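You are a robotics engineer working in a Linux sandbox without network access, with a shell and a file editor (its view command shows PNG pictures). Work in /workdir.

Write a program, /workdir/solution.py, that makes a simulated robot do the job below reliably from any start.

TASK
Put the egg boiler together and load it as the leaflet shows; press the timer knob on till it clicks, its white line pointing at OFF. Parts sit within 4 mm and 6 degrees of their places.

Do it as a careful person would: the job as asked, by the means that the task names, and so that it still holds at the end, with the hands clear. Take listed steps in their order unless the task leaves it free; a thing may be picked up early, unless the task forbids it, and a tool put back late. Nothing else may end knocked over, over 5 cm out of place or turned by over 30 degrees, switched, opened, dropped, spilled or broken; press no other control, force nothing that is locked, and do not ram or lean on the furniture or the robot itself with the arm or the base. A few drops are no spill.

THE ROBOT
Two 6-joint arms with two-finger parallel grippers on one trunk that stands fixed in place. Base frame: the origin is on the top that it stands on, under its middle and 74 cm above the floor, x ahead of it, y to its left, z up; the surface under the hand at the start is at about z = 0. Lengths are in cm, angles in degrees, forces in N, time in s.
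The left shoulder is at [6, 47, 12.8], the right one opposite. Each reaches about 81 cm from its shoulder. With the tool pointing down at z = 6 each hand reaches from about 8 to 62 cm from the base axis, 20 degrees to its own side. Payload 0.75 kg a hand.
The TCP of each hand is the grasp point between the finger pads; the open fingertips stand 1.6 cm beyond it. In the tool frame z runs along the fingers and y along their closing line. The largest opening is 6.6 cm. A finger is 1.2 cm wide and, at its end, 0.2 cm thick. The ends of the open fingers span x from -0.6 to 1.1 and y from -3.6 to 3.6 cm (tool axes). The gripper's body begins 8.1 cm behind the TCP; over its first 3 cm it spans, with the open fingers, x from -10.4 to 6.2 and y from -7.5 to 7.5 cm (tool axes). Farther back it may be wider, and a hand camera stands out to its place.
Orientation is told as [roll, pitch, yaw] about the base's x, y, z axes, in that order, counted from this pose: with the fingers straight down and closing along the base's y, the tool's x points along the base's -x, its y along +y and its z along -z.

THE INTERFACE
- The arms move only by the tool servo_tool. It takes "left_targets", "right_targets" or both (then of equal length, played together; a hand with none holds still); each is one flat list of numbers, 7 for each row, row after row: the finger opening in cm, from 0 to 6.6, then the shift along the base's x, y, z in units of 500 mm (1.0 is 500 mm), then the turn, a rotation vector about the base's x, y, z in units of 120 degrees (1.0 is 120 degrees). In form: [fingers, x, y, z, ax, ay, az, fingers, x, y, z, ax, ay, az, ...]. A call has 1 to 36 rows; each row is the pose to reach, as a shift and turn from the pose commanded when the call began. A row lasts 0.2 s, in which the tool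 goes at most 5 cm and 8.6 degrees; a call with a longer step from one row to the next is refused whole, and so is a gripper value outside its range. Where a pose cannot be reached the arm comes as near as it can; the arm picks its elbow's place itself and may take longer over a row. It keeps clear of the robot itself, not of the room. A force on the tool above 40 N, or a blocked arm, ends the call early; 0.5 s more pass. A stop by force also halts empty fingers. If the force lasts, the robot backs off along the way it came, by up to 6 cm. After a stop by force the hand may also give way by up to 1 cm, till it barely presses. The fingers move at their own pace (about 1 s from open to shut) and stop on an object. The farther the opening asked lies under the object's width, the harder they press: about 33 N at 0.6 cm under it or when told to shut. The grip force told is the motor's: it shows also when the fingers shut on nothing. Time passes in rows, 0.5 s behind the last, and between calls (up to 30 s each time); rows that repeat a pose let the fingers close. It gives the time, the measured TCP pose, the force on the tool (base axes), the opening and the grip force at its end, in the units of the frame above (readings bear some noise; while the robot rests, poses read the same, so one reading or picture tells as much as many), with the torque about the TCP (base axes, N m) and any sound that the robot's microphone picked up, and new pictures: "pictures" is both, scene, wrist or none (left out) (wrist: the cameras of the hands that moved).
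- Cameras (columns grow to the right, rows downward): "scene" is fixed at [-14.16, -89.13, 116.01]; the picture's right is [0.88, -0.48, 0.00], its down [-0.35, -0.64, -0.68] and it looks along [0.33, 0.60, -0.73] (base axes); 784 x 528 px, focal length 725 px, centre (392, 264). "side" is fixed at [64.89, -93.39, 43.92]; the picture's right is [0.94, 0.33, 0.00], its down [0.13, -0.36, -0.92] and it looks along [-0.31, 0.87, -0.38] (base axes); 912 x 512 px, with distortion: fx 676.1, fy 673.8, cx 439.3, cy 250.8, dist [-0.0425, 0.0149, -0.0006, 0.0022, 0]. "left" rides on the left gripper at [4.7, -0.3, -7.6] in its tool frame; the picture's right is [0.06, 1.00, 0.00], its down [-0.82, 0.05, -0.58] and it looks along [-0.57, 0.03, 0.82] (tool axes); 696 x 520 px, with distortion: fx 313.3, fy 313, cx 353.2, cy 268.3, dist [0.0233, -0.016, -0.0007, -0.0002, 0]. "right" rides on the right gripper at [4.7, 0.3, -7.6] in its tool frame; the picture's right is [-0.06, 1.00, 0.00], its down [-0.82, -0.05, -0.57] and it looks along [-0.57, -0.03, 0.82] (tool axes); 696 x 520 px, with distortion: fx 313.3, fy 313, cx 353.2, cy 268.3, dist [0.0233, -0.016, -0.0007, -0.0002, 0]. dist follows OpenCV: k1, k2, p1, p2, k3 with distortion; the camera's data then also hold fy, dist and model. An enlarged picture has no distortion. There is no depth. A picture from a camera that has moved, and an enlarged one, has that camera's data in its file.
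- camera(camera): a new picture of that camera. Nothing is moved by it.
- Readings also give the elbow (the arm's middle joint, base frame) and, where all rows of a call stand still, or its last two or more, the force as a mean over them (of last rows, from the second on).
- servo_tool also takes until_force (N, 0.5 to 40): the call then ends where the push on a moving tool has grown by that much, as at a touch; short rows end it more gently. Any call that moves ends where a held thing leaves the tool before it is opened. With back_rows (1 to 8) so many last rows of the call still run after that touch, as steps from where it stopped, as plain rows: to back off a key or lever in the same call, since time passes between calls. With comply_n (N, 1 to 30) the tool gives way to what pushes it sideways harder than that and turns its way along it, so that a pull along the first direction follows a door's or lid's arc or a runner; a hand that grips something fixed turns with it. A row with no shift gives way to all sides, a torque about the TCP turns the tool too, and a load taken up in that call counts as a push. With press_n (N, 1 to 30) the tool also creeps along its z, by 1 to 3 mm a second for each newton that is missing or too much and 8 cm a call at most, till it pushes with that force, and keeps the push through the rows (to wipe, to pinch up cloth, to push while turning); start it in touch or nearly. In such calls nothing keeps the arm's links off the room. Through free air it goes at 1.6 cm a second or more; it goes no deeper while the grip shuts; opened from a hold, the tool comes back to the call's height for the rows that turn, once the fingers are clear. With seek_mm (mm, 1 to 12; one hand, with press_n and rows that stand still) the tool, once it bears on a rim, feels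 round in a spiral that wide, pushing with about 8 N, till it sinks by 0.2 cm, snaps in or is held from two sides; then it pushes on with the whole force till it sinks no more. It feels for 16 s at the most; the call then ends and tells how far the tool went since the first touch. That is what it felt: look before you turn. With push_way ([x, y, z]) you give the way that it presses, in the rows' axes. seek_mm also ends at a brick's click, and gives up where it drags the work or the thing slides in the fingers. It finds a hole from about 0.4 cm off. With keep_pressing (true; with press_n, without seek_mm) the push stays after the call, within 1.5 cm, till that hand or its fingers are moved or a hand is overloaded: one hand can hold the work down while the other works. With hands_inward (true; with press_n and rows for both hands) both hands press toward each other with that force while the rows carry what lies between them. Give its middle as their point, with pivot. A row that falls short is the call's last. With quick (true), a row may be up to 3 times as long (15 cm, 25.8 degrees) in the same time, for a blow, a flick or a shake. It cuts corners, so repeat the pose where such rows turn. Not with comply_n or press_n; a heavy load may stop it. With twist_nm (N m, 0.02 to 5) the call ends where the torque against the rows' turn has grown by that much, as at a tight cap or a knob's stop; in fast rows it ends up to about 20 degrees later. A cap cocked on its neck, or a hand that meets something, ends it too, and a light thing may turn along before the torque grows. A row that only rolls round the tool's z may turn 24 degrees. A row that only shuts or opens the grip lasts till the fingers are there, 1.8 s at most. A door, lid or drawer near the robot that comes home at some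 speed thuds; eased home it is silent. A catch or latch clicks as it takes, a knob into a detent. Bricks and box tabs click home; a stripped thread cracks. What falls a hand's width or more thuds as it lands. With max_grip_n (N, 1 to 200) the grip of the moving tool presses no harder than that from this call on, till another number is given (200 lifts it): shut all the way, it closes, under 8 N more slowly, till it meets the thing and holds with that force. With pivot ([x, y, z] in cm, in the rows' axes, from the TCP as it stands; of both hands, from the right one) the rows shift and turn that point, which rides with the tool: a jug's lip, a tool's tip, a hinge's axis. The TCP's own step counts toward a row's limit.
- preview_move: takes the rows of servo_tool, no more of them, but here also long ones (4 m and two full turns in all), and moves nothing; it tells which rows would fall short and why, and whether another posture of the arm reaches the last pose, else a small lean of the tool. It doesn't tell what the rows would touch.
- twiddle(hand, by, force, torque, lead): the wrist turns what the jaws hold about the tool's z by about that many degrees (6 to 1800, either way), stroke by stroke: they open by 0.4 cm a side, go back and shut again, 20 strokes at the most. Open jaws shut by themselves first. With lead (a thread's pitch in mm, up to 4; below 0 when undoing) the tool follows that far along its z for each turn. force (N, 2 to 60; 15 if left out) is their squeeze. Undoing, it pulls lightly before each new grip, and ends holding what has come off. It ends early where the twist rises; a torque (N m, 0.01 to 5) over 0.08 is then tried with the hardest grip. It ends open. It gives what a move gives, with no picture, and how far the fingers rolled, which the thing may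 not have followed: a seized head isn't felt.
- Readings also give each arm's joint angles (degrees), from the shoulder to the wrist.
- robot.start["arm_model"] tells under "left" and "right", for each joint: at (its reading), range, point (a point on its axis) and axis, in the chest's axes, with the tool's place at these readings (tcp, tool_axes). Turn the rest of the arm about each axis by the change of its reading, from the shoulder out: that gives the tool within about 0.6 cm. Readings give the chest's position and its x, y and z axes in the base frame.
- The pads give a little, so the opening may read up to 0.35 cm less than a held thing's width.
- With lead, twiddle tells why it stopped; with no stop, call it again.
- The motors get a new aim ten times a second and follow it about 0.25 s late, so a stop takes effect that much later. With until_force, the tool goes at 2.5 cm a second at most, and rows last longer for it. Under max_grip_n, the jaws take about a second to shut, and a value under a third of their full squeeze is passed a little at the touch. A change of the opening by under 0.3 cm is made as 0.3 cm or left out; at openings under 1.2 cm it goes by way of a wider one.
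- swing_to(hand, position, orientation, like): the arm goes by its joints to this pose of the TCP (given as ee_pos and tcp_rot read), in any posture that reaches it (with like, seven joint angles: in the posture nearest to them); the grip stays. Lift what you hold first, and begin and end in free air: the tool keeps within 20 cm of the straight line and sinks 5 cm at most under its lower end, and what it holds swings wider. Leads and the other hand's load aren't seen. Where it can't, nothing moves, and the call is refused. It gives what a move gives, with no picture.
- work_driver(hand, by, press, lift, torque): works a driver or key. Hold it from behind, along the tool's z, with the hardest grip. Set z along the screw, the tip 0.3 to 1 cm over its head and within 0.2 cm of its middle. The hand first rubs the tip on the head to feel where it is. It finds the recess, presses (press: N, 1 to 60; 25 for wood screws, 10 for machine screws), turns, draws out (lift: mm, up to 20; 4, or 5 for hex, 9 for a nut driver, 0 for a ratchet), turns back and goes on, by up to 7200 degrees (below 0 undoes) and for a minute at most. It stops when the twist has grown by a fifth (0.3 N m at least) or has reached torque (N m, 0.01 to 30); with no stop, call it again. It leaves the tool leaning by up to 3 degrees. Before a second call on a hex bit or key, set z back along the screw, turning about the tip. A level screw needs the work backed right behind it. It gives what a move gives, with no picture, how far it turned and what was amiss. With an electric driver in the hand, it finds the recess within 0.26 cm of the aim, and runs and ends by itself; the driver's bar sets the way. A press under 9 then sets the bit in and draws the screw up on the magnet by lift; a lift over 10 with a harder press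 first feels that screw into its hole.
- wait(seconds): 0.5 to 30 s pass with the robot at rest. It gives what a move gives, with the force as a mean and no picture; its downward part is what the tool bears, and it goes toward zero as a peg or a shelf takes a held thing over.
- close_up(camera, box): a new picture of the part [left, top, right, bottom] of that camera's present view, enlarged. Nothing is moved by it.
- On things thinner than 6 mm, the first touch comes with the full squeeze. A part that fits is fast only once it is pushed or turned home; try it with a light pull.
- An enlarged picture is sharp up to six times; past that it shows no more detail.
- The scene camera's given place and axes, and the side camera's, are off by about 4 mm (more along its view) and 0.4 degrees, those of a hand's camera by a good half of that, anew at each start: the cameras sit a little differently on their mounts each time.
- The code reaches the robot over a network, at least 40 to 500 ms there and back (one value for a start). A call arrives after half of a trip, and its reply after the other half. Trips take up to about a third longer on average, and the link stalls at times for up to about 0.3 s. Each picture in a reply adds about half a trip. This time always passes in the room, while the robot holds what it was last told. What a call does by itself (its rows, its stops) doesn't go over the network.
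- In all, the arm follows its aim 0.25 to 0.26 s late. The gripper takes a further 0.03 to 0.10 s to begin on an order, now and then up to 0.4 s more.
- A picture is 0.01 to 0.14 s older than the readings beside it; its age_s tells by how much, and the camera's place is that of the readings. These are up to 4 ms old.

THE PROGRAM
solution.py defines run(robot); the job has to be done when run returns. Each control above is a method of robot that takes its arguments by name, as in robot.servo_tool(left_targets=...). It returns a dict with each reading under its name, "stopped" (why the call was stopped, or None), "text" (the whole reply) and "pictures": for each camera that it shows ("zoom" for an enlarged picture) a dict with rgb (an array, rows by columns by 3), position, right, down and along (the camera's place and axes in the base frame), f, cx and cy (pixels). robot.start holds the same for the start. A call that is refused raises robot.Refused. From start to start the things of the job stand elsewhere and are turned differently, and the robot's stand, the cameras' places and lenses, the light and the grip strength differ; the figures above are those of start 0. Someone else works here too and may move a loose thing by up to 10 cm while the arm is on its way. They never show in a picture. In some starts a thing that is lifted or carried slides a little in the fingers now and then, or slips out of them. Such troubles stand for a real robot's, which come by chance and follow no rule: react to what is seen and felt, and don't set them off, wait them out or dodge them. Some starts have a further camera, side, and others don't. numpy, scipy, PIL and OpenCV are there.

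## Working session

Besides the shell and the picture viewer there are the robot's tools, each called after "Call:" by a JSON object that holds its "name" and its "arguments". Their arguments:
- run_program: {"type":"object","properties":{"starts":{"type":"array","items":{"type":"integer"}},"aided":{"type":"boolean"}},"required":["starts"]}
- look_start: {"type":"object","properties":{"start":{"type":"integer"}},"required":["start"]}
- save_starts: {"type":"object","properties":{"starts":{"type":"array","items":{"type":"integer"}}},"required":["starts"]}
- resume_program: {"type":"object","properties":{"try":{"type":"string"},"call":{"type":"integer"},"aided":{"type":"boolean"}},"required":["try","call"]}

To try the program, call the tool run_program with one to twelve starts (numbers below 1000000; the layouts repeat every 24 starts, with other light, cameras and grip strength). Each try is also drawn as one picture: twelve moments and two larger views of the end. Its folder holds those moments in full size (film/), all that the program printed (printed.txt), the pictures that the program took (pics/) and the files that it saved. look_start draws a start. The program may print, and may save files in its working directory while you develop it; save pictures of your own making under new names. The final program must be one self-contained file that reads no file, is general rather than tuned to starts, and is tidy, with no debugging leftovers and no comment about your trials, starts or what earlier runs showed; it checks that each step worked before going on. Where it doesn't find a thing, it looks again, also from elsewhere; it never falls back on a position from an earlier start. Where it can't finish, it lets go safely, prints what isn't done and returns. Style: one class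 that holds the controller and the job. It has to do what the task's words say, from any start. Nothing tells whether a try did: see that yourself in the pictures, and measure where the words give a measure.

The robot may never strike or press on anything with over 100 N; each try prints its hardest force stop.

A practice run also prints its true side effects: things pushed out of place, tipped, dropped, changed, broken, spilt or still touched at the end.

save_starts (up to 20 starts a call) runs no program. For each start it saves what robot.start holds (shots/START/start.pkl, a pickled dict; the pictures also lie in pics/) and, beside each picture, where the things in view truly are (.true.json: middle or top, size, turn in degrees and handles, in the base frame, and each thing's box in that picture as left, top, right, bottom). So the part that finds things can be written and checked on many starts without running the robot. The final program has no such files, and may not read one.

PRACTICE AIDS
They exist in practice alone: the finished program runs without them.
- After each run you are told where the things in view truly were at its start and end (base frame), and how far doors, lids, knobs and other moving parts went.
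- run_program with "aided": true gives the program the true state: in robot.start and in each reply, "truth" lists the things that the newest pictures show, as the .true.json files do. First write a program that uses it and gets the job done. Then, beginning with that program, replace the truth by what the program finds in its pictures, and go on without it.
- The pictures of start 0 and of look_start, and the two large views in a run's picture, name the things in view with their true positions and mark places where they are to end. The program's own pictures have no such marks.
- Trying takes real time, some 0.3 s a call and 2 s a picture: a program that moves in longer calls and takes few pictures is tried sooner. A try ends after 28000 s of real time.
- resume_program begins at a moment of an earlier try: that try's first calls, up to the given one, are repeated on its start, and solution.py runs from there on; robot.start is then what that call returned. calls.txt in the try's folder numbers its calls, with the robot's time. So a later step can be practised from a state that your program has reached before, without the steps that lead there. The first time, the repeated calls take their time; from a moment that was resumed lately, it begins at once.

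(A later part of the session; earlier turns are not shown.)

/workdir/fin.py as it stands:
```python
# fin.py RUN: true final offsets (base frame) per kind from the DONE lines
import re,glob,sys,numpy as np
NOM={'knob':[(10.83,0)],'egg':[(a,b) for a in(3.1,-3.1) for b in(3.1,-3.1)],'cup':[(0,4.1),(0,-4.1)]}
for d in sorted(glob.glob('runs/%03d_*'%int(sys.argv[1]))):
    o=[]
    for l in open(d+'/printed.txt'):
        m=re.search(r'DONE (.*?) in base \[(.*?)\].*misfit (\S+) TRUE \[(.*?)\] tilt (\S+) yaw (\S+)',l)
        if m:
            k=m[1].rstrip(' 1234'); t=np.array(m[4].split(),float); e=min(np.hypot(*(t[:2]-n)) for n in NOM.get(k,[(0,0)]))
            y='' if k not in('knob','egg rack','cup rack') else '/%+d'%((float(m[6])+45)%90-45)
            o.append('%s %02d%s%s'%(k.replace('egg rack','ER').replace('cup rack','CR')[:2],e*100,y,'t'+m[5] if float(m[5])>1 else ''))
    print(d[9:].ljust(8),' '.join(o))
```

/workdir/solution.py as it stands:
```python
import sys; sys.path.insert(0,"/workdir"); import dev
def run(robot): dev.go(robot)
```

Call:
{"name": "run_program", "arguments": {"starts": [96,97,98,99,100,101,102,103,104,105,106,107], "aided": true}}

```text
start 96: the program ran to its end; ended at 1011 s after 579 calls; force stops 0; side effects: none; picture: runs/030_start96/film.png
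truly, at the start (base frame, cm): egg boiler base middle [37.0, 0.0, 3.9], turned -90.0 degrees; water dish middle [26.2, -39.7, 1.6], turned 11.0 degrees; red egg rack middle [29.3, 19.5, 3.4], turned -90.0 degrees; white egg middle [19.3, 47.0, 2.1], turned -174.0 degrees; white egg middle [31.9, 40.4, 4.3], turned -90.0 degrees; white egg middle [17.3, 30.6, 2.2], turned 89.0 degrees; white egg middle [31.9, 33.6, 4.3], turned -90.0 degrees; steam ring middle [50.9, 42.9, 4.0], turned -137.0 degrees; white cup rack middle [27.4, -19.5, 3.1], turned -90.0 degrees; poaching cup middle [43.5, 21.0, 2.2], turned -90.0 degrees; poaching cup middle [45.2, 13.2, 2.2], turned 102.0 degrees; boiler lid middle [50.6, -36.0, 5.0], turned 55.0 degrees; timer knob middle [40.7, -12.2, 1.7], turned -37.0 degrees; green drying board middle [37.5, 28.0, 1.2], turned -90.0 degrees; green drying board middle [35.7, -27.7, 0.4], turned -90.0 degrees; egg boiler leaflet middle [66.6, -1.6, 13.3], turned -90.0 degrees
truly, at the end (base frame, cm): egg boiler base middle [37.0, 0.0, 3.9], turned -90.0 degrees; water dish middle [39.5, 0.0, 4.8], turned 92.0 degrees; red egg rack middle [39.6, -0.1, 9.6], turned -91.0 degrees; white egg middle [36.4, -3.1, 9.2], turned 104.0 degrees; white egg middle [36.6, 3.1, 9.2], turned -129.0 degrees; white egg middle [42.6, -3.2, 9.2], turned 161.0 degrees; white egg middle [42.8, 3.0, 9.1], turned -91.0 degrees; steam ring middle [39.5, 0.1, 10.4], turned -177.0 degrees; white cup rack middle [39.6, 0.1, 15.3], turned -91.0 degrees; poaching cup middle [39.6, 4.2, 13.6], turned -116.0 degrees; poaching cup middle [39.6, -4.0, 13.6], turned 80.0 degrees; boiler lid middle [39.6, -0.1, 17.2], turned 96.0 degrees; timer knob middle [28.7, 0.0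, 3.9], turned -90.0 degrees; red napkin middle [30.8, -57.2, 2.1], its own corners [[31.3, -55.2, 0.1], [40.4, -59.6, 0.2], [37.1, -49.0, 0.1], [20.7, -53.4, 0.1]], 33% lying open; green drying board middle [35.7, -27.7, 0.4], turned -90.0 degrees; green drying board middle [37.5, 28.0, 1.2], turned -90.0 degrees
0.38 TRUE [-0.1  0.1 17.2] tilt 0 yaw -174.0
[578 z224] travel left [25.99 43.   27.8 ] q [-12. -18.  95.   1. 102.   1.] miss [ 0.4  -0.14 -0.86] 4.6s cpu 0.0
[579 z224] travel right [ 25.99 -43.    27.8 ] q [ 12. -19.  96.  -3. 101.   4.] miss [ 0.3   0.32 -0.59] 3.8s cpu 0.0
The egg boiler is put together and loaded.
offsets {'left': array([ 0.55, -0.09,  0.08, -0.65,  0.04, -1.37]), 'right': array([-0.99, -0.21, -0.05,  2.65, -0.26, -4.05])}
real 1733 s {'servo_tool': 902, 'close_up': 272}

start 97: the program ran to its end; ended at 995 s after 555 calls; force stops 0; side effects: none; picture: runs/030_start97/film.png
truly, at the start (base frame, cm): egg boiler base middle [37.0, 0.0, 3.9], turned -90.0 degrees; water dish middle [27.8, -35.3, 1.6], turned 160.0 degrees; red egg rack middle [30.6, 19.9, 3.4], turned -94.0 degrees; white egg middle [18.9, 42.4, 2.9], turned -30.0 degrees; white egg middle [31.9, 40.4, 4.3], turned -90.0 degrees; white egg middle [17.6, 16.5, 2.9], turned -104.0 degrees; white egg middle [31.9, 33.6, 4.3], turned -90.0 degrees; steam ring middle [51.5, 41.7, 4.0], turned -95.0 degrees; white cup rack middle [29.3, -19.8, 3.1], turned -90.0 degrees; poaching cup middle [43.5, 21.0, 2.2], turned -90.0 degrees; poaching cup middle [50.0, 15.5, 2.2], turned -90.0 degrees; boiler lid middle [51.2, -31.7, 5.0], turned 97.0 degrees; timer knob middle [51.3, 3.4, 0.9], turned 2.0 degrees; red napkin middle [30.8, -57.2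, 2.1], its own corners [[31.3, -55.2, 0.1], [40.4, -59.6, 0.2], [37.1, -49.0, 0.1], [20.7, -53.4, 0.1]], 33% lying open; green drying board middle [37.5, -28.0, 0.4], turned -90.0 degrees; green drying board middle [37.5, 28.0, 1.2], turned -90.0 degrees
truly, at the end (base frame, cm): egg boiler base middle [37.0, 0.0, 3.9], turned -90.0 degrees; water dish middle [39.4, 0.0, 4.8], turned 130.0 degrees; red egg rack middle [39.4, 0.0, 9.6], turned -91.0 degrees; white egg middle [36.4, 3.1, 9.2], turned 139.0 degrees; white egg middle [42.5, 3.0, 9.2], turned -124.0 degrees; white egg middle [42.4, -3.2, 9.2], turned -146.0 degrees; white egg middle [36.2, -3.1, 9.1], turned 119.0 degrees; steam ring middle [39.5, 0.1, 10.4], turned -133.0 degrees; white cup rack middle [39.5, 0.2, 15.3], turned -89.0 degrees; poaching cup middle [39.4, 4.2, 13.6], turned -108.0 degrees; poaching cup middle [39.5, -4.0, 13.6], turned -140.0 degrees; boiler lid middle [39.5, 0.0, 17.2], turned 175.0 degrees; timer knob middle [28.7, 0.0, 3.9], turned -92.0 degrees; red napkin middle [30.8, -57.2, 2.1], its own corners [[31.3, -55.2, 0.1], [40.4, -59.6, 0.2], [37.1, -49.0, 0.1], [20.7, -53.4, 0.1]], 33% lying open; green drying board middle [37.5, 28.0, 1.2], turned -90.0 degrees; green drying board middle [37.5, -28.0, 0.4], turned -90.0 degrees
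 0.43 TRUE [ 0.   0.  17.2] tilt 0 yaw -95.0
[554 z222] travel left [26.   43.   27.78] q [-12. -18.  96.  -2. 100.   1.] miss [ 0.39  0.18 -0.29] 4.9s cpu 0.0
[555 z222] travel right [ 26.   -43.    27.78] q [ 11. -19.  97.  -2. 101.  -1.] miss [ 0.4   0.15 -0.47] 3.6s cpu 0.0
The egg boiler is put together and loaded.
offsets {'left': array([-0.18, -0.06,  0.25,  2.01,  0.46, -1.16]), 'right': array([-0.17,  0.11, -0.75,  1.73, -0.29,  1.34])}
real 1615 s {'servo_tool': 882, 'close_up': 277}

start 98: the program ran to its end; ended at 799 s after 483 calls; force stops 0; side effects: none; picture: runs/030_start98/film.png
truly, at the start (base frame, cm): egg boiler base middle [38.2, -0.1, 3.9], turned -86.0 degrees; water dish middle [25.1, -37.8, 1.6], turned -94.0 degrees; red egg rack middle [29.3, 19.5, 3.4], turned -90.0 degrees; white egg middle [16.5, 28.7, 2.2], turned 78.0 degrees; white egg middle [31.9, 40.4, 4.3], turned -90.0 degrees; white egg middle [17.8, 22.6, 2.9], turned -64.0 degrees; white egg middle [31.9, 33.6, 4.3], turned -90.0 degrees; steam ring middle [52.6, 35.2, 4.2], turned -91.0 degrees; white cup rack middle [28.3, -19.8, 3.1], turned -94.0 degrees; poaching cup middle [43.5, 21.0, 2.2], turned -90.0 degrees; poaching cup middle [50.0, 15.5, 2.2], turned -90.0 degrees; boiler lid middle [49.8, -37.5, 5.0], turned 176.0 degrees; timer knob middle [38.9, -21.9, 1.7], turned -44.0 degrees; red napkin middle [30.8, -57.2, 2.1], its own corners [[31.3, -55.2, 0.1], [40.4, -59.6, 0.2], [37.1, -49.0, 0.1], [20.7, -53.4, 0.1]], 33% lying open; green drying board middle [35.8, -28.6, 0.4], turned -94.0 degrees; green drying board middle [37.5, 28.0, 1.2], turned -90.0 degrees
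truly, at the end (base frame, cm): egg boiler base middle [38.2, -0.1, 3.9], turned -86.0 degrees; water dish middle [40.8, 0.0, 4.8], turned -121.0 degrees; red egg rack middle [40.9, 0.0, 9.6], turned -89.0 degrees; white egg middle [44.0, -3.0, 9.1], turned 31.0 degrees; white egg middle [37.7, 3.1, 9.1], turned -149.0 degrees; white egg middle [37.8, -3.1, 9.1], turned 91.0 degrees; white egg middle [43.9, 3.2, 9.2], turned -107.0 degrees; steam ring middle [40.8, 0.1, 10.4], turned -168.0 degrees; white cup rack middle [40.8, 0.2, 15.3], turned -86.0 degrees; poaching cup middle [40.5, 4.3, 13.6], turned -158.0 degrees; poaching cup middle [41.2, -3.9, 13.6], turned -135.0 degrees; boiler lid middle [40.8, 0.1, 17.2], turned -160.0 degrees; timer knob middle [30.0, -0.7, 3.9], turned -85.0 degrees; red napkin middle [30.8, -57.2, 2.1], its own corners [[31.3, -55.2, 0.1], [40.4, -59.6, 0.2], [37.1, -49.0, 0.1], [20.7, -53.4, 0.1]], 33% lying open; green drying board middle [35.8, -28.6, 0.4], turned -94.0 degrees; green drying board middle [37.5, 28.0, 1.2], turned -90.0 degrees
31 TRUE [-0.11 -0.02 17.2 ] tilt 0 yaw -74.0
[482 z190] travel left [26.01 43.   27.8 ] q [-12. -19.  97.   3.  99.   1.] miss [ 0.51 -0.12 -0.42] 4.4s cpu 0.0
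[483 z190] travel right [ 26.01 -43.    27.8 ] q [ 12. -19.  96.  -2.  99.   1.] miss [ 0.4   0.16 -0.59] 3.7s cpu 0.0
The egg boiler is put together and loaded.
offsets {'left': array([ 1.14, -0.14,  0.08, -2.83,  1.53, -1.01]), 'right': array([-0.99, -0.26,  0.09,  2.13,  1.54, -0.77])}
real 1393 s {'servo_tool': 676, 'close_up': 212}

start 99: the program ran to its end; ended at 931 s after 475 calls; force stops 0; side effects: none; picture: runs/030_start99/film.png
truly, at the start (base frame, cm): egg boiler base middle [37.0, 0.0, 3.9], turned -90.0 degrees; water dish middle [25.4, -40.3, 1.6], turned 2.0 degrees; red egg rack middle [28.5, 19.3, 3.4], turned -92.0 degrees; white egg middle [16.8, 35.2, 2.2], turned -90.0 degrees; white egg middle [31.8, 40.1, 4.3], turned -92.0 degrees; white egg middle [24.8, 33.5, 4.3], turned -92.0 degrees; white egg middle [31.6, 33.3, 4.3], turned -92.0 degrees; steam ring middle [48.9, 39.0, 4.1], turned 15.0 degrees; white cup rack middle [27.5, -20.4, 3.1], turned -88.0 degrees; poaching cup middle [42.8, 20.3, 2.2], turned -92.0 degrees; poaching cup middle [49.1, 14.6, 2.2], turned -92.0 degrees; boiler lid middle [43.8, -35.5, 5.0], turned -88.0 degrees; timer knob middle [39.1, -17.7, 1.7], turned 68.0 degrees; green drying board middle [37.0, 27.5, 1.2], turned -92.0 degrees; green drying board middle [36.0, -28.3, 0.4], turned -88.0 degrees; egg boiler leaflet middle [66.5, 5.2, 13.3], turned -90.0 degrees
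truly, at the end (base frame, cm): egg boiler base middle [37.0, 0.0, 3.9], turned -90.0 degrees; water dish middle [39.5, -0.1, 4.8], turned 93.0 degrees; red egg rack middle [39.4, -0.1, 9.6], turned -91.0 degrees; white egg middle [41.3, -5.9, 9.5], turned 162.0 degrees; white egg middle [36.4, 3.0, 9.2], turned -101.0 degrees; white egg middle [42.9, 2.6, 9.0], turned -132.0 degrees; white egg middle [36.2, -3.2, 9.1], turned 149.0 degrees; steam ring middle [54.9, -7.0, 6.6], turned -81.0 degrees; white cup rack middle [27.5, -20.4, 3.1], turned -88.0 degrees; poaching cup middle [42.8, 20.3, 2.2], turned -92.0 degrees; poaching cup middle [49.1, 14.6, 2.2], turned -92.0 degrees; boiler lid middle [43.8, -35.5, 5.0], turned -88.0 degrees; timer knob middle [28.7, 0.0, 3.9], turned -90.0 degrees; red napkin middle [30.8, -57.2, 2.1], its own corners [[31.3, -55.2, 0.1], [40.4, -59.6, 0.2], [37.1, -49.0, 0.1], [20.7, -53.4, 0.1]], 33% lying open; green drying board middle [37.0, 27.5, 1.2], turned -92.0 degrees; green drying board middle [36.0, -28.3, 0.4], turned -88.0 degrees
e [0.76] err [ 0.    0.44 -0.09] tilt 0.5/0
[475 z194] travel right [ 26.01 -43.    27.79] q [ 10. -18.  96.   3. 102.   2.] miss [ 0.24 -0.04 -0.65] 4.9s cpu 0.0
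[475 z194] MISSING ring
Trying again: the ring is nowhere to be seen.
Stopping: the ring could not be seated.
Not in place: ring, cup rack, cup 1, cup 2, lid.
offsets {'left': array([ 0.87, -0.24, -0.  , -1.  ,  1.27, -0.63]), 'right': array([ 1.45, -0.07, -0.21, -2.71, -1.23, -2.09])}
real 1596 s {'servo_tool': 716, 'close_up': 206}

start 100: the program ran to its end; ended at 750 s after 489 calls; force stops 0; side effects: none; picture: runs/030_start100/film.png
truly, at the start (base frame, cm): egg boiler base middle [35.1, -0.9, 3.9], turned -89.0 degrees; water dish middle [25.1, -38.0, 1.6], turned -13.0 degrees; red egg rack middle [28.9, 19.1, 3.4], turned -91.0 degrees; white egg middle [25.0, 40.0, 4.3], turned -91.0 degrees; white egg middle [31.8, 39.9, 4.3], turned -91.0 degrees; white egg middle [16.3, 33.8, 2.3], turned -22.0 degrees; white egg middle [31.7, 33.1, 4.3], turned -91.0 degrees; steam ring middle [50.3, 37.9, 4.1], turned -18.0 degrees; white cup rack middle [28.8, -19.8, 3.1], turned -89.0 degrees; poaching cup middle [43.1, 20.3, 2.2], turned -91.0 degrees; poaching cup middle [49.5, 14.7, 2.2], turned -91.0 degrees; boiler lid middle [52.5, -38.9, 4.8], turned -174.0 degrees; timer knob middle [52.4, -17.9, 1.7], turned -176.0 degrees; green drying board middle [37.2, 27.4, 1.2], turned -91.0 degrees; green drying board middle [37.0, -27.9, 0.4], turned -89.0 degrees; egg boiler leaflet middle [66.7, -4.4, 13.3], turned -88.0 degrees
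truly, at the end (base frame, cm): egg boiler base middle [35.2, -0.8, 3.9], turned -90.0 degrees; water dish middle [37.8, -0.8, 4.8], turned -3.0 degrees; red egg rack middle [37.7, -0.7, 9.6], turned -93.0 degrees; white egg middle [34.8, 2.6, 9.1], turned -153.0 degrees; white egg middle [41.0, 2.2, 9.2], turned 178.0 degrees; white egg middle [40.7, -3.9, 9.1], turned 147.0 degrees; white egg middle [34.5, -3.6, 9.1], turned 117.0 degrees; steam ring middle [37.7, -0.7, 10.4], turned -58.0 degrees; white cup rack middle [37.7, -0.7, 15.3], turned -90.0 degrees; poaching cup middle [37.7, 3.3, 13.6], turned -112.0 degrees; poaching cup middle [37.7, -4.8, 13.6], turned -122.0 degrees; boiler lid middle [37.8, -0.8, 17.2], turned -114.0 degrees; timer knob middle [26.9, -0.8, 3.9], turned -89.0 degrees; red napkin middle [30.8, -57.1, 2.1], its own corners [[31.3, -55.2, 0.1], [40.4, -59.5, 0.2], [37.2, -49.0, 0.1], [20.7, -53.4, 0.1]], 33% lying open; green drying board middle [37.2, 27.4, 1.2], turned -91.0 degrees; green drying board middle [37.0, -27.9, 0.4], turned -89.0 degrees
 0.48 TRUE [-0.1  0.  17.2] tilt 0 yaw -24.0
[488 z196] travel left [26.   43.01 27.79] q [-10. -19.  96.  -5. 101.  -1.] miss [ 0.34  0.19 -0.68] 4.1s cpu 0.0
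[489 z196] travel right [ 26.   -42.99  27.79] q [  9. -19.  96.   4. 102.  -2.] miss [ 0.33  0.22 -0.68] 3.3s cpu 0.0
The egg boiler is put together and loaded.
offsets {'left': array([-1.83,  0.53, -0.39,  4.79,  0.49,  0.61]), 'right': array([ 1.54,  0.24,  0.12, -3.99, -0.18,  0.89])}
real 1446 s {'servo_tool': 618, 'close_up': 185}

start 101: the program ran to its end; ended at 701 s after 407 calls; force stops 0; side effects: none; picture: runs/030_start101/film.png
truly, at the start (base frame, cm): egg boiler base middle [36.4, -0.1, 3.9], turned -93.0 degrees; water dish middle [25.8, -38.4, 1.6], turned -88.0 degrees; red egg rack middle [29.3, 19.5, 3.4], turned -90.0 degrees; white egg middle [16.1, 37.1, 2.2], turned -89.0 degrees; white egg middle [31.9, 40.4, 4.3], turned -90.0 degrees; white egg middle [16.5, 29.7, 2.9], turned 33.0 degrees; white egg middle [31.9, 33.6, 4.3], turned -90.0 degrees; steam ring middle [50.4, 41.3, 4.0], turned -142.0 degrees; white cup rack middle [26.8, -20.2, 3.1], turned -88.0 degrees; poaching cup middle [43.5, 21.0, 2.2], turned -90.0 degrees; poaching cup middle [50.0, 15.5, 2.2], turned -90.0 degrees; boiler lid middle [50.5, -42.3, 4.7], turned 118.0 degrees; timer knob middle [37.6, -17.1, 1.7], turned -13.0 degrees; green drying board middle [37.5, 28.0, 1.2], turned -90.0 degrees; green drying board middle [35.4, -28.0, 0.4], turned -88.0 degrees; egg boiler leaflet middle [66.1, 4.6, 13.3], turned -92.0 degrees
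truly, at the end (base frame, cm): egg boiler base middle [36.3, 0.0, 3.9], turned -93.0 degrees; water dish middle [38.8, -0.2, 4.8], turned -106.0 degrees; red egg rack middle [38.7, 0.0, 9.6], turned -92.0 degrees; white egg middle [41.7, -3.2, 9.1], turned 58.0 degrees; white egg middle [35.8, 3.2, 9.2], turned -163.0 degrees; white egg middle [42.0, 2.9, 9.1], turned -2.0 degrees; white egg middle [35.5, -3.0, 9.1], turned 118.0 degrees; steam ring middle [38.9, -0.2, 10.4], turned -174.0 degrees; white cup rack middle [38.9, -0.1, 15.3], turned -93.0 degrees; poaching cup middle [39.1, 4.0, 13.6], turned -124.0 degrees; poaching cup middle [38.6, -4.2, 13.6], turned -124.0 degrees; boiler lid middle [38.8, -0.2, 17.2], turned 175.0 degrees; timer knob middle [28.1, 0.4, 3.9], turned -93.0 degrees; red napkin middle [30.8, -57.2, 2.1], its own corners [[31.3, -55.2, 0.1], [40.4, -59.6, 0.2], [37.1, -49.0, 0.1], [20.7, -53.4, 0.1]], 33% lying open; green drying board middle [35.4, -28.0, 0.4], turned -88.0 degrees; green drying board middle [37.5, 28.0, 1.2], turned -90.0 degrees
37 TRUE [-0.01  0.07 17.2 ] tilt 0 yaw -92.0
[406 z175] travel left [26.01 42.99 27.81] q [-10. -19.  96.  -4. 102.  -2.] miss [ 0.24 -0.06 -0.51] 4.4s cpu 0.0
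[407 z175] travel right [ 26.01 -43.01  27.81] q [ 11. -19.  96.   1. 102.  -0.] miss [ 0.52  0.11 -0.8 ] 3.5s cpu 0.0
The egg boiler is put together and loaded.
offsets {'left': array([-1.55,  0.55, -0.28,  4.25, -0.72,  2.26]), 'right': array([ 0.46,  0.23, -0.39, -1.46, -0.07, -0.16])}
real 1313 s {'servo_tool': 587, 'close_up': 188}

start 102: the program ran to its end; ended at 691 s after 465 calls; force stops 0; side effects: none; picture: runs/030_start102/film.png
truly, at the start (base frame, cm): egg boiler base middle [39.2, 4.6, 3.9], turned -87.0 degrees; water dish middle [26.5, -32.4, 1.6], turned -90.0 degrees; red egg rack middle [29.3, 24.5, 3.4], turned -90.0 degrees; white egg middle [17.2, 34.3, 2.2], turned 55.0 degrees; white egg middle [31.9, 45.4, 4.3], turned -90.0 degrees; white egg middle [17.3, 24.5, 2.9], turned -172.0 degrees; white egg middle [31.9, 38.6, 4.3], turned -90.0 degrees; steam ring middle [52.2, 46.9, 3.9], turned -63.0 degrees; white cup rack middle [28.5, -14.3, 3.1], turned -90.0 degrees; poaching cup middle [41.9, 26.5, 2.2], turned 114.0 degrees; poaching cup middle [50.0, 20.5, 2.2], turned -90.0 degrees; boiler lid middle [52.2, -35.6, 4.8], turned 52.0 degrees; timer knob middle [47.0, -15.4, 1.7], turned 105.0 degrees; green drying board middle [37.5, 33.0, 1.2], turned -90.0 degrees; green drying board middle [36.6, -22.5, 0.4], turned -90.0 degrees; egg boiler leaflet middle [65.6, 10.4, 13.3], turned -91.0 degrees
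truly, at the end (base frame, cm): egg boiler base middle [39.2, 4.6, 3.9], turned -87.0 degrees; water dish middle [41.7, 4.8, 4.8], turned -48.0 degrees; red egg rack middle [41.7, 4.6, 9.6], turned -86.0 degrees; white egg middle [45.0, 1.7, 9.2], turned 113.0 degrees; white egg middle [38.4, 7.5, 9.2], turned -136.0 degrees; white egg middle [38.8, 1.3, 9.2], turned 64.0 degrees; white egg middle [44.6, 7.9, 9.1], turned -117.0 degrees; steam ring middle [41.8, 4.8, 10.4], turned -99.0 degrees; white cup rack middle [41.8, 5.0, 15.3], turned -86.0 degrees; poaching cup middle [41.6, 9.1, 13.6], turned 137.0 degrees; poaching cup middle [42.0, 0.9, 13.6], turned -125.0 degrees; boiler lid middle [41.8, 4.7, 17.2], turned 126.0 degrees; timer knob middle [31.0, 4.2, 3.9], turned -87.0 degrees; red napkin middle [30.8, -52.2, 2.1], its own corners [[31.3, -50.2, 0.1], [40.4, -54.6, 0.2], [37.1, -44.0, 0.1], [20.7, -48.4, 0.1]], 33% lying open; green drying board middle [37.5, 33.0, 1.2], turned -90.0 degrees; green drying board middle [36.6, -22.5, 0.4], turned -90.0 degrees
1 TRUE [-0.1   0.04 17.2 ] tilt 0 yaw -147.0
[464 z191] travel left [26.   43.   27.81] q [-11. -19.  96.   0. 101.   1.] miss [ 0.18 -0.07 -0.7 ] 4.0s cpu 0.0
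[465 z191] travel right [ 26.   -43.    27.81] q [ 11. -19.  96.   1. 100.   2.] miss [ 0.35  0.15 -0.56] 3.6s cpu 0.0
The egg boiler is put together and loaded.
offsets {'left': array([-0.08, -0.03, -0.16, -0.43, -0.24, -0.34]), 'right': array([ 0.22, -0.17, -0.04, -1.43,  0.91, -2.  ])}
real 1231 s {'servo_tool': 641, 'close_up': 186}

start 103: the program ran to its end; ended at 837 s after 442 calls; force stops 0; side effects: none; picture: runs/030_start103/film.png
truly, at the start (base frame, cm): egg boiler base middle [40.3, 5.0, 3.9], turned -87.0 degrees; water dish middle [27.4, -31.3, 1.6], turned 17.0 degrees; red egg rack middle [29.3, 24.5, 3.4], turned -90.0 degrees; white egg middle [25.1, 45.4, 4.3], turned -90.0 degrees; white egg middle [31.9, 45.4, 4.3], turned -90.0 degrees; white egg middle [25.1, 38.6, 4.3], turned -90.0 degrees; white egg middle [31.9, 38.6, 4.3], turned -90.0 degrees; steam ring middle [55.2, 41.6, 4.1], turned 35.0 degrees; white cup rack middle [27.1, -14.7, 3.1], turned -88.0 degrees; poaching cup middle [43.5, 26.0, 2.2], turned -90.0 degrees; poaching cup middle [50.4, 22.9, 2.2], turned 92.0 degrees; boiler lid middle [43.3, -30.0, 5.0], turned -88.0 degrees; timer knob middle [40.0, -9.5, 1.7], turned -63.0 degrees; green drying board middle [37.5, 33.0, 1.2], turned -90.0 degrees; green drying board middle [35.6, -22.7, 0.4], turned -88.0 degrees; egg boiler leaflet middle [66.5, -3.0, 13.3], turned -88.0 degrees
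truly, at the end (base frame, cm): egg boiler base middle [40.3, 5.0, 3.9], turned -87.0 degrees; water dish middle [42.8, 5.0, 4.8], turned 61.0 degrees; red egg rack middle [42.7, 5.1, 9.6], turned -85.0 degrees; white egg middle [39.4, 7.9, 9.2], turned -126.0 degrees; white egg middle [45.5, 8.4, 9.2], turned 164.0 degrees; white egg middle [39.9, 1.7, 9.2], turned 136.0 degrees; white egg middle [46.1, 2.2, 9.1], turned -175.0 degrees; steam ring middle [42.9, 5.2, 10.4], turned 29.0 degrees; white cup rack middle [42.9, 5.2, 15.3], turned -87.0 degrees; poaching cup middle [42.7, 9.4, 13.6], turned -129.0 degrees; poaching cup middle [43.2, 1.1, 13.6], turned 55.0 degrees; boiler lid middle [42.9, 5.1, 17.2], turned -24.0 degrees; timer knob middle [32.1, 4.5, 3.9], turned -87.0 degrees; red napkin middle [30.8, -52.1, 2.1], its own corners [[31.3, -50.2, 0.1], [40.4, -54.5, 0.2], [37.2, -44.0, 0.1], [20.7, -48.4, 0.1]], 33% lying open; green drying board middle [37.4, 33.1, 1.2], turned -90.0 degrees; green drying board middle [35.6, -22.7, 0.4], turned -88.0 degrees
.33 TRUE [-0.1   0.04 17.2 ] tilt 0 yaw 63.0
[441 z176] travel left [26.   42.99 27.8 ] q [-10. -18.  97.  -2. 100.   1.] miss [ 0.18 -0.01 -0.18] 5.2s cpu 0.0
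[442 z176] travel right [ 26.   -43.01  27.8 ] q [ 10. -19.  95.   0. 100.  -1.] miss [ 0.38  0.42 -1.16] 3.9s cpu 0.0
The egg boiler is put together and loaded.
offsets {'left': array([-1.07,  0.18, -0.18,  2.31,  0.34, -0.81]), 'right': array([-0.14,  0.06, -0.38, -0.43,  2.16,  0.91])}
real 1351 s {'servo_tool': 686, 'close_up': 243}

start 104: the program ran to its end; ended at 745 s after 480 calls; force stops 0; side effects: none; picture: runs/030_start104/film.png
truly, at the start (base frame, cm): egg boiler base middle [39.7, -1.3, 3.9], turned -89.0 degrees; water dish middle [24.8, -37.5, 1.6], turned 67.0 degrees; red egg rack middle [29.3, 18.3, 3.4], turned -91.0 degrees; white egg middle [18.1, 38.8, 2.1], turned -88.0 degrees; white egg middle [32.1, 39.2, 4.3], turned -91.0 degrees; white egg middle [22.3, 29.7, 3.7], turned 23.0 degrees; white egg middle [32.0, 32.4, 4.3], turned -91.0 degrees; steam ring middle [50.3, 41.6, 4.0], turned -22.0 degrees; white cup rack middle [29.3, -19.8, 3.1], turned -90.0 degrees; poaching cup middle [43.5, 19.7, 2.2], turned -91.0 degrees; poaching cup middle [50.0, 14.1, 2.2], turned -91.0 degrees; boiler lid middle [45.0, -35.5, 5.0], turned -90.0 degrees; timer knob middle [49.2, -17.3, 1.7], turned 77.0 degrees; red napkin middle [30.8, -57.2, 2.1], its own corners [[31.3, -55.2, 0.1], [40.4, -59.6, 0.2], [37.1, -49.0, 0.1], [20.7, -53.4, 0.1]], 33% lying open; green drying board middle [37.5, -28.0, 0.4], turned -90.0 degrees; green drying board middle [37.6, 26.7, 1.2], turned -91.0 degrees
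truly, at the end (base frame, cm): egg boiler base middle [39.7, -1.3, 3.9], turned -89.0 degrees; red egg rack middle [42.1, -1.2, 9.6], turned -89.0 degrees; white egg middle [45.3, -4.2, 9.2], turned -176.0 degrees; white egg middle [39.0, 1.9, 9.2], turned -128.0 degrees; white egg middle [45.2, 2.0, 9.1], turned 1.0 degrees; white egg middle [39.1, -4.3, 9.1], turned -149.0 degrees; steam ring middle [42.2, -1.2, 10.4], turned -49.0 degrees; white cup rack middle [42.2, -1.1, 15.3], turned -88.0 degrees; poaching cup middle [42.2, 3.0, 13.6], turned -110.0 degrees; poaching cup middle [42.3, -5.2, 13.6], turned -99.0 degrees; boiler lid middle [42.2, -1.3, 17.2], turned -70.0 degrees; timer knob middle [31.4, -1.5, 3.9], turned -89.0 degrees; red napkin middle [30.8, -57.2, 2.1], its own corners [[31.3, -55.2, 0.1], [40.4, -59.6, 0.2], [37.1, -49.0, 0.1], [20.7, -53.4, 0.1]], 33% lying open; green drying board middle [37.6, 26.7, 1.2], turned -90.0 degrees; green drying board middle [37.5, -28.0, 0.4], turned -90.0 degrees
.37 TRUE [ 0.    0.04 17.2 ] tilt 0 yaw 19.0
[479 z197] travel left [26.01 43.02 27.83] q [-13. -18.  96.   3. 101.  -1.] miss [ 0.35  0.19 -0.44] 4.0s cpu 0.0
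[480 z197] travel right [ 26.01 -42.98  27.83] q [ 12. -19.  95.  -2. 103.  -1.] miss [ 0.53  0.24 -0.85] 3.4s cpu 0.0
The egg boiler is put together and loaded.
offsets {'left': array([ 1.12, -0.18, -0.11, -2.73, -0.48,  1.05]), 'right': array([-0.76, -0.29,  0.4 ,  1.72, -1.22,  1.43])}
real 1476 s {'servo_tool': 647, 'close_up': 176}

start 105: the program ran to its end; ended at 656 s after 443 calls; force stops 0; side effects: none; picture: runs/030_start105/film.png
truly, at the start (base frame, cm): egg boiler base middle [37.4, -5.0, 3.9], turned -93.0 degrees; water dish middle [25.4, -43.0, 1.6], turned -88.0 degrees; red egg rack middle [29.3, 14.5, 3.4], turned -90.0 degrees; white egg middle [16.7, 32.4, 2.9], turned 3.0 degrees; white egg middle [33.2, 43.8, 2.2], turned 172.0 degrees; white egg middle [25.1, 28.6, 4.3], turned -90.0 degrees; white egg middle [31.9, 28.6, 4.3], turned -90.0 degrees; steam ring middle [49.9, 29.8, 4.2], turned 3.0 degrees; white cup rack middle [26.6, -24.8, 3.1], turned -88.0 degrees; poaching cup middle [40.9, 10.5, 2.2], turned 91.0 degrees; poaching cup middle [50.0, 10.5, 2.2], turned -90.0 degrees; boiler lid middle [44.9, -37.9, 5.0], turned 173.0 degrees; timer knob middle [40.0, -22.2, 1.7], turned -4.0 degrees; green drying board middle [37.5, 23.0, 1.2], turned -90.0 degrees; green drying board middle [35.0, -32.7, 0.4], turned -88.0 degrees; egg boiler leaflet middle [66.9, -7.2, 13.3], turned -88.0 degrees
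truly, at the end (base frame, cm): egg boiler base middle [37.4, -5.0, 3.9], turned -93.0 degrees; water dish middle [39.9, -5.1, 4.8], turned -51.0 degrees; red egg rack middle [39.9, -5.3, 9.6], turned -95.0 degrees; white egg middle [37.1, -1.9, 9.2], turned -154.0 degrees; white egg middle [42.8, -8.6, 9.2], turned -13.0 degrees; white egg middle [43.3, -2.4, 9.2], turned -102.0 degrees; white egg middle [36.6, -8.1, 9.2], turned 3.0 degrees; steam ring middle [39.9, -5.2, 10.4], turned -52.0 degrees; white cup rack middle [40.0, -5.3, 15.3], turned -95.0 degrees; poaching cup middle [39.7, -9.3, 13.6], turned 96.0 degrees; poaching cup middle [40.3, -1.2, 13.6], turned -114.0 degrees; boiler lid middle [39.9, -5.2, 17.2], turned -152.0 degrees; timer knob middle [29.1, -4.5, 3.9], turned -94.0 degrees; green drying board middle [35.0, -32.7, 0.4], turned -88.0 degrees; red napkin middle [30.8, -62.1, 2.1], its own corners [[31.3, -60.2, 0.1], [40.4, -64.5, 0.2], [37.2, -54.0, 0.1], [20.7, -58.4, 0.1]], 33% lying open; green drying board middle [37.5, 23.0, 1.2], turned -90.0 degrees
31 TRUE [-0.01  0.07 17.2 ] tilt 0 yaw -59.0
[442 z182] travel left [26.01 43.01 27.78] q [-10. -19.  96.  -3. 103.  -2.] miss [ 0.25  0.2  -0.67] 4.1s cpu 0.0
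[443 z182] travel right [ 26.01 -42.99  27.78] q [ 12. -19.  96.   0. 101.  -0.] miss [ 0.52  0.02 -0.86] 3.1s cpu 0.0
The egg boiler is put together and loaded.
offsets {'left': array([-1.43,  0.45, -0.79,  3.1 , -2.28,  1.96]), 'right': array([-0.26,  0.27, -0.39, -0.64, -0.05,  0.86])}
real 1167 s {'servo_tool': 599, 'close_up': 183}

start 106: the program ran to its end; ended at 997 s after 493 calls; force stops 0; side effects: none; picture: runs/030_start106/film.png
truly, at the start (base frame, cm): egg boiler base middle [38.9, -1.9, 3.9], turned -91.0 degrees; water dish middle [26.5, -38.5, 1.6], turned -90.0 degrees; red egg rack middle [29.1, 19.6, 3.4], turned -91.0 degrees; white egg middle [18.8, 44.6, 2.0], turned -110.0 degrees; white egg middle [34.2, 48.4, 2.2], turned -154.0 degrees; white egg middle [25.1, 33.7, 4.3], turned -91.0 degrees; white egg middle [31.9, 33.6, 4.3], turned -91.0 degrees; steam ring middle [50.9, 43.7, 3.9], turned 77.0 degrees; white cup rack middle [28.4, -20.3, 3.1], turned -90.0 degrees; poaching cup middle [43.3, 20.9, 2.2], turned -91.0 degrees; poaching cup middle [49.8, 15.3, 2.2], turned -91.0 degrees; boiler lid middle [53.6, -34.9, 5.0], turned 100.0 degrees; timer knob middle [39.9, -15.5, 1.7], turned -107.0 degrees; green drying board middle [37.4, 28.0, 1.2], turned -91.0 degrees; red napkin middle [30.8, -57.2, 2.1], its own corners [[31.3, -55.2, 0.1], [40.4, -59.6, 0.2], [37.1, -49.0, 0.1], [20.7, -53.4, 0.1]], 33% lying open; green drying board middle [36.6, -28.5, 0.4], turned -90.0 degrees
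truly, at the end (base frame, cm): egg boiler base middle [38.9, -1.9, 3.9], turned -91.0 degrees; water dish middle [41.5, -1.9, 4.8], turned -110.0 degrees; red egg rack middle [41.3, -1.9, 9.6], turned -91.0 degrees; white egg middle [38.2, -5.0, 9.2], turned 45.0 degrees; white egg middle [44.4, -5.1, 9.2], turned 133.0 degrees; white egg middle [38.3, 1.2, 9.2], turned -100.0 degrees; white egg middle [44.5, 1.1, 9.2], turned 39.0 degrees; steam ring middle [41.4, -1.9, 10.4], turned 37.0 degrees; white cup rack middle [41.4, -1.8, 15.3], turned -91.0 degrees; poaching cup middle [41.5, 2.2, 13.6], turned -112.0 degrees; poaching cup middle [41.3, -5.9, 13.6], turned -101.0 degrees; boiler lid middle [41.5, -1.8, 17.2], turned 139.0 degrees; timer knob middle [30.6, -1.8, 3.9], turned -93.0 degrees; red napkin middle [30.8, -57.2, 2.1], its own corners [[31.3, -55.2, 0.1], [40.4, -59.6, 0.2], [37.1, -49.0, 0.1], [20.7, -53.4, 0.1]], 33% lying open; green drying board middle [37.4, 28.0, 1.2], turned -91.0 degrees; green drying board middle [36.6, -28.5, 0.4], turned -90.0 degrees
5 TRUE [-0.1  -0.15 17.2 ] tilt 0 yaw -130.0
[492 z202] travel left [25.99 43.   27.78] q [-13. -19.  96.   1. 100.  -1.] miss [ 0.39  0.05 -0.63] 5.1s cpu 0.0
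[493 z202] travel right [ 25.99 -43.    27.78] q [ 12. -19.  96.  -3. 102.   1.] miss [ 0.29  0.26 -0.75] 3.7s cpu 0.0
The egg boiler is put together and loaded.
offsets {'left': array([ 1.19,  0.18, -0.18, -1.35,  0.87,  1.13]), 'right': array([-0.89,  0.14, -0.14,  3.05, -1.14, -1.93])}
real 1856 s {'servo_tool': 786, 'close_up': 257}

start 107: the program ran to its end; ended at 829 s after 469 calls; force stops 0; side effects: none; picture: runs/030_start107/film.png
truly, at the start (base frame, cm): egg boiler base middle [37.0, 0.0, 3.9], turned -90.0 degrees; water dish middle [29.2, -34.6, 1.6], turned 110.0 degrees; red egg rack middle [29.2, 19.6, 3.4], turned -89.0 degrees; white egg middle [24.6, 40.4, 4.3], turned -89.0 degrees; white egg middle [32.1, 50.0, 2.2], turned 4.0 degrees; white egg middle [18.6, 32.3, 2.9], turned -134.0 degrees; white egg middle [31.5, 33.7, 4.3], turned -89.0 degrees; steam ring middle [51.5, 39.9, 4.0], turned -102.0 degrees; white cup rack middle [26.8, -17.8, 3.1], turned 5.0 degrees; poaching cup middle [43.3, 21.4, 2.2], turned -89.0 degrees; poaching cup middle [46.2, 13.9, 2.2], turned -95.0 degrees; boiler lid middle [52.4, -41.5, 4.8], turned -31.0 degrees; timer knob middle [49.4, -21.7, 1.7], turned 111.0 degrees; green drying board middle [37.2, 28.2, 1.2], turned -89.0 degrees; green drying board middle [37.5, -28.0, 0.4], turned -90.0 degrees; egg boiler leaflet middle [66.3, 1.8, 13.3], turned -88.0 degrees
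truly, at the end (base frame, cm): egg boiler base middle [37.0, 0.0, 3.9], turned -90.0 degrees; water dish middle [39.4, 0.0, 4.8], turned -170.0 degrees; red egg rack middle [39.4, 0.1, 9.6], turned -91.0 degrees; white egg middle [36.4, 3.3, 9.2], turned -117.0 degrees; white egg middle [42.5, -3.0, 9.2], turned 164.0 degrees; white egg middle [42.6, 3.2, 9.2], turned 168.0 degrees; white egg middle [36.3, -2.9, 9.1], turned 60.0 degrees; steam ring middle [39.5, -0.1, 10.4], turned -130.0 degrees; white cup rack middle [39.5, -0.1, 15.3], turned 90.0 degrees; poaching cup middle [39.5, 4.1, 13.6], turned -107.0 degrees; poaching cup middle [39.5, -4.2, 13.6], turned -114.0 degrees; boiler lid middle [39.6, -0.2, 17.2], turned 19.0 degrees; timer knob middle [28.7, 0.0, 3.9], turned -90.0 degrees; red napkin middle [30.8, -57.2, 2.1], its own corners [[31.3, -55.2, 0.1], [40.4, -59.6, 0.2], [37.1, -49.0, 0.1], [20.7, -53.4, 0.1]], 33% lying open; green drying board middle [37.2, 28.2, 1.2], turned -89.0 degrees; green drying board middle [37.5, -28.0, 0.4], turned -90.0 degrees
 0.50 TRUE [-0.1  0.2 17.2] tilt 0 yaw 109.0
[468 z180] travel left [26.   43.   27.79] q [-13. -18.  95.   3. 102.  -1.] miss [ 0.18  0.17 -0.69] 5.0s cpu 0.0
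[469 z180] travel right [ 26.   -43.    27.79] q [ 12. -19.  96.  -2. 102.   0.] miss [ 0.47  0.28 -0.55] 3.6s cpu 0.0
The egg boiler is put together and loaded.
offsets {'left': array([ 1.45, -0.11,  0.23, -3.66, -0.61,  1.63]), 'right': array([-1.09, -0.57,  0.14,  2.44, -0.5 , -0.11])}
real 1324 s {'servo_tool': 710, 'close_up': 237}
```

```bash
cd /workdir; cp sol_028.py solution.py; python fin.py 030 2>&1 | cut -c1-200; for s in 96 97 98 100 101 102 103 104 105 106 107; do echo == $s $(grep -E "Trying|Error" runs/030_start$s/printed.txt | cut -c15-110 | tr '\n' '|'); done; awk '/INSTALL ring/{f=1} f' runs/030_start99/printed.txt | cut -c1-220 | head -50
```

```text
start100 kn 02/+1 di 10 ER 10/-1 eg 22t2 eg 31 eg 36t2 eg 10 ri 00 CR 10/+1 cu 00 cu 09 li 10
start101 kn 12/+0 di 07 ER 12/+0 eg 07 eg 09 eg 19 eg 10 ri 10 CR 12/+0 cu 09 cu 03 li 07
start102 kn 12/+0 di 07 ER 21/+0 eg 03 eg 17t3 eg 16 eg 10 ri 12 CR 26/+0 cu 27 cu 29 li 10
start103 kn 13/+0 di 13 ER 12/+0 eg 11 eg 23 eg 17t2 eg 21 ri 12 CR 21/+1 cu 19 cu 21 li 10
start104 kn 06/+0 di 11 ER 06/+0 eg 10 eg 11 eg 12 eg 11 ri 06 CR 11/+1 cu 17 cu 16 li 04
start105 kn 06/-1 di 03 ER 16/-1 eg 24 eg 05 eg 14t2 eg 21 ri 03 CR 19/+0 cu 07 cu 24 li 07
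start106 kn 04/-2 di 11 ER 11/+0 eg 05 eg 05 eg 05 eg 04 ri 06 CR 18/+0 cu 05 cu 14 li 18
start107 kn 02/+0 di 10 ER 10/+0 eg 14t2 eg 19 eg 14 eg 10 ri 00 CR 10/+0 cu 00 cu 10 li 22
start96  kn 02/+0 di 00 ER 10/+0 eg 22 eg 20t3 eg 00t3 eg 10 ri 10 CR 10/+0 cu 14 cu 14 li 14
start97  kn 02/-2 di 10 ER 14/+0 eg 19 eg 14 eg 22 eg 00 ri 10 CR 22/+1 cu 14 cu 09 li 00
start98  kn 11/+1 di 12 ER 07/+0 eg 38 eg 14 eg 34t4 eg 20 ri 07 CR 21/+0 cu 16 cu 25 li 11
start99  kn 02/+0 di 10 ER 14/+0 eg 10 eg 10t3 eg 10 eg 10
== 96
== 97 the right arm was stopped: stopped in row 6 (right hand): the held thing left the tool; the comm|
== 98 the left arm was stopped: stopped in row 6 (left hand): the held thing left the tool; the comman|
== 100
== 101
== 102
== 103
== 104
== 105
== 106 the egg 3 cannot be brought to its place.|
== 107
[367 z145] INSTALL ring call 367 clock 697.4
[367 z145] MOVE ring
[367 z145] ROUTE ring left z [ 0.14  0.02 -0.99] y [-0.34  0.94 -0.03]  [48.72 39.44  4.2 ]
[368 z145] travel left [45.78 46.58 12.57] q [ -2.  16.  92.   3.  62. -21.] miss [-0.13 -0.13 -0.69] 6.6s cpu 0.0
[369 z146] track left 146 ring True [0.83] err [-0.24  0.35  0.12] tilt 5.4/5
[370 z146] glide (0.25,) [2.5  0.14] left [-0.01 -0.02 -0.23] [-0.06  0.72 -0.28] F [2.0, 1.6, 4.7]
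[371 z147] track left 147 ring True [0.84] err [-0.24  0.33  0.13] tilt 5.2/5
[376 z147] glide () [1.64 0.12 0.33 0.16 0.15] left [ 0.01 -0.02  0.02] [-0.08 -0.11  0.19] F [0.3, -1.8, -6.1]
[377 z147] fingers (0, 200) 1.52 33.4
[378 z147] glide (1,) [1.8  0.38] left [0.28 0.01 0.16] [-0.12 -0.68  0.13] F [0.9, -1.2, -7.6]
[379 z148] track left 148 ring True [0.85] err [-0.38  0.25  0.09] tilt 5.7/5
[379 z148]   in hand: shift [0.23 0.01 0.22] turn [-0.09  0.75 -1.72] | ring in base [ -9.07 -38.94   3.75] turn [-4.58 -3.61]
[380 z148] FOLLOW False ['stopped in row 21 (left hand): the held thing left the tool; the commanded pose is now the measured one']
Trying again: the left arm was stopped: stopped in row 21 (left hand): the held thing left the tool; the commanded pose is now the measured one.
[380 z148] RECOVER ring
[381 z148] fingers (4,) 4.0 0.0
[382 z148] glide (1, 2) [2.53 0.15] left [-0.01 -0.    0.25] [-0.27 -0.1  -0.02] F [-10.8, 14.6, -8.4]
[382 z148] LOCATE ring
[383 z148] travel left [32.62 10.48 32.74] q [-55.  24.  45.   1.  96.   1.] miss [ 0.09 -0.06 -0.23] 2.6s cpu 0.0
[385 z149] travel left [30.17  8.38 32.74] q [-61.  25.  42.   6.  97. -19.] miss [0.05 0.01 0.07] 3.5s cpu 0.0
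[387 z150] travel left [35.53 11.88 32.74] q [-48.  26.  41.  -4.  98.  21.] miss [-0.12 -0.08  0.03] 3.8s cpu 0.0
[388 z151] find left 151 ring False [0.14, 0.29, 0.18, 0.32, 0.27, 0.21, 0.21, 0.18] 
[389 z151] travel left [26.01 43.   27.79] q [-12. -18.  96.   1. 100.   1.] miss [ 0.37 -0.17 -0.53] 4.8s cpu 0.0
[390 z151] travel right [ 26.01 -43.    27.79] q [ 10. -18.  96.   3. 102.   2.] miss [ 0.04 -0.02 -0.47] 3.3s cpu 0.0
[391 z151] travel left [20.64  3.87 24.19] q [-82.  23.  65.  24.  82. -70.] miss [ 0.03 -0.12  0.1 ] 4.0s cpu 0.0
[392 z152] track left 152 cup rack True [0.78] err [ 0.24 -0.13  0.21] tilt 0.4/0 yaw 1.1
[392 z152] track left 152 base True [0.67] err [ 0.05  0.14 -0.01] tilt 0.3/0 yaw 0.6
[392 z152] track left 152 cup 1 True [0.91] err [-0.15  0.5  -0.2 ] tilt 0.5/0
[392 z152] find left 152 ring False [0.26, 0.19, 0.35, 0.18, 0.16, 0.21, 0.23] 
[393 z152] travel left [20.11 25.04 28.48] q [-61.  -9.  88.   5.  95. -39.] miss [ 0.08 -0.02 -0.52] 4.2s cpu 0.0
[394 z153] track left 153 cup 1 True [0.91] err [-0.15  0.5  -0.19] tilt 0.5/0
[394 z153] track left 153 cup 2 True [0.75] err [-0.03  0.5  -0.13] tilt 0.3/0
[394 z153] find left 153 ring False [0.37, 0.25, 0.28, 0.32, 0.35] 
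[395 z153] travel left [19.22 34.67 29.02] q [-44. -22.  96.   1. 103. -89.] miss [ 0.19 -0.19 -0.4 ] 4.6s cpu 0.0
[397 z154] travel left [35.6  42.68 26.74] q [-5. -9. 93. -5. 81. 27.] miss [ 0.1  -0.09  0.07] 5.1s cpu 0.0
[399 z155] travel left [27.49 19.19 24.19] q [-65.  -0.  92.  22.  73. -57.] miss [-0.01  0.24 -0.23] 4.4s cpu 0.0
[400 z156] track left 156 cup 1 True [0.93] err [-0.15  0.49 -0.19] tilt 0.6/0
[400 z156] track left 156 cup 2 True [0.84] err [-0.03  0.49 -0.13] tilt 0.4/0
[401 z156] travel left [40.27 20.33 20.9 ] q [-31.   8.  94. -21.  48.  41.] miss [-0.28  0.03  0.03] 4.9s cpu 0.0
[402 z157] track left 157 base True [0.68] err [ 0.04  0.16 -0.01] tilt 0.3/0 yaw 0.6
[402 z157] track left 157 cup 2 True [0.91] err [-0.04  0.48 -0.12] tilt 0.4/0
[403 z157] travel left [26.01 43.   27.79] q [-12. -18.  97.   1.  99.   1.] miss [ 0.15 -0.   -0.04] 4.5s cpu 0.0
[404 z157] travel right [20.13 -3.72 24.48] q [ 80.  23.  64. -20.  85.  73.] miss [-0.04  0.07  0.3 ] 3.7s cpu 0.0
[405 z158] track right158 cup rack True [0.79] err [ 0.21 -0.09  0.14] tilt 0.4/0 yaw 1.1
[405 z158] track right158 base True [0.77] err [ 0.05  0.16 -0.02] tilt 0.3/0 yaw 0.5
[405 z158] find right158 ring False [0.34, 0.31, 0.25, 0.17, 0.25, 0.33, 0.22, 0.15] 
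[406 z158] travel right [ 19.7  -24.93  28.9 ] q [ 59. -10.  88.  -1.  98.  42.] miss [-0.02  0.26 -0.58] 4.2s cpu 0.0
[407 z159] track right159 cup rack True [0.89] err [ 0.21 -0.08  0.16] tilt 0.4/0 yaw 1.1
[408 z159] travel right [ 19.19 -34.28  29.48] q [ 43. -22.  95.   3. 106.  93.] miss [ 0.3   0.3  -0.41] 4.6s cpu 0.0
[410 z160] travel right [ 35.12 -42.68  27.1 ] q [  3. -10.  93.   9.  84. -24.] miss [ 0.02  0.04 -0.04] 5.3s cpu 0.0
```

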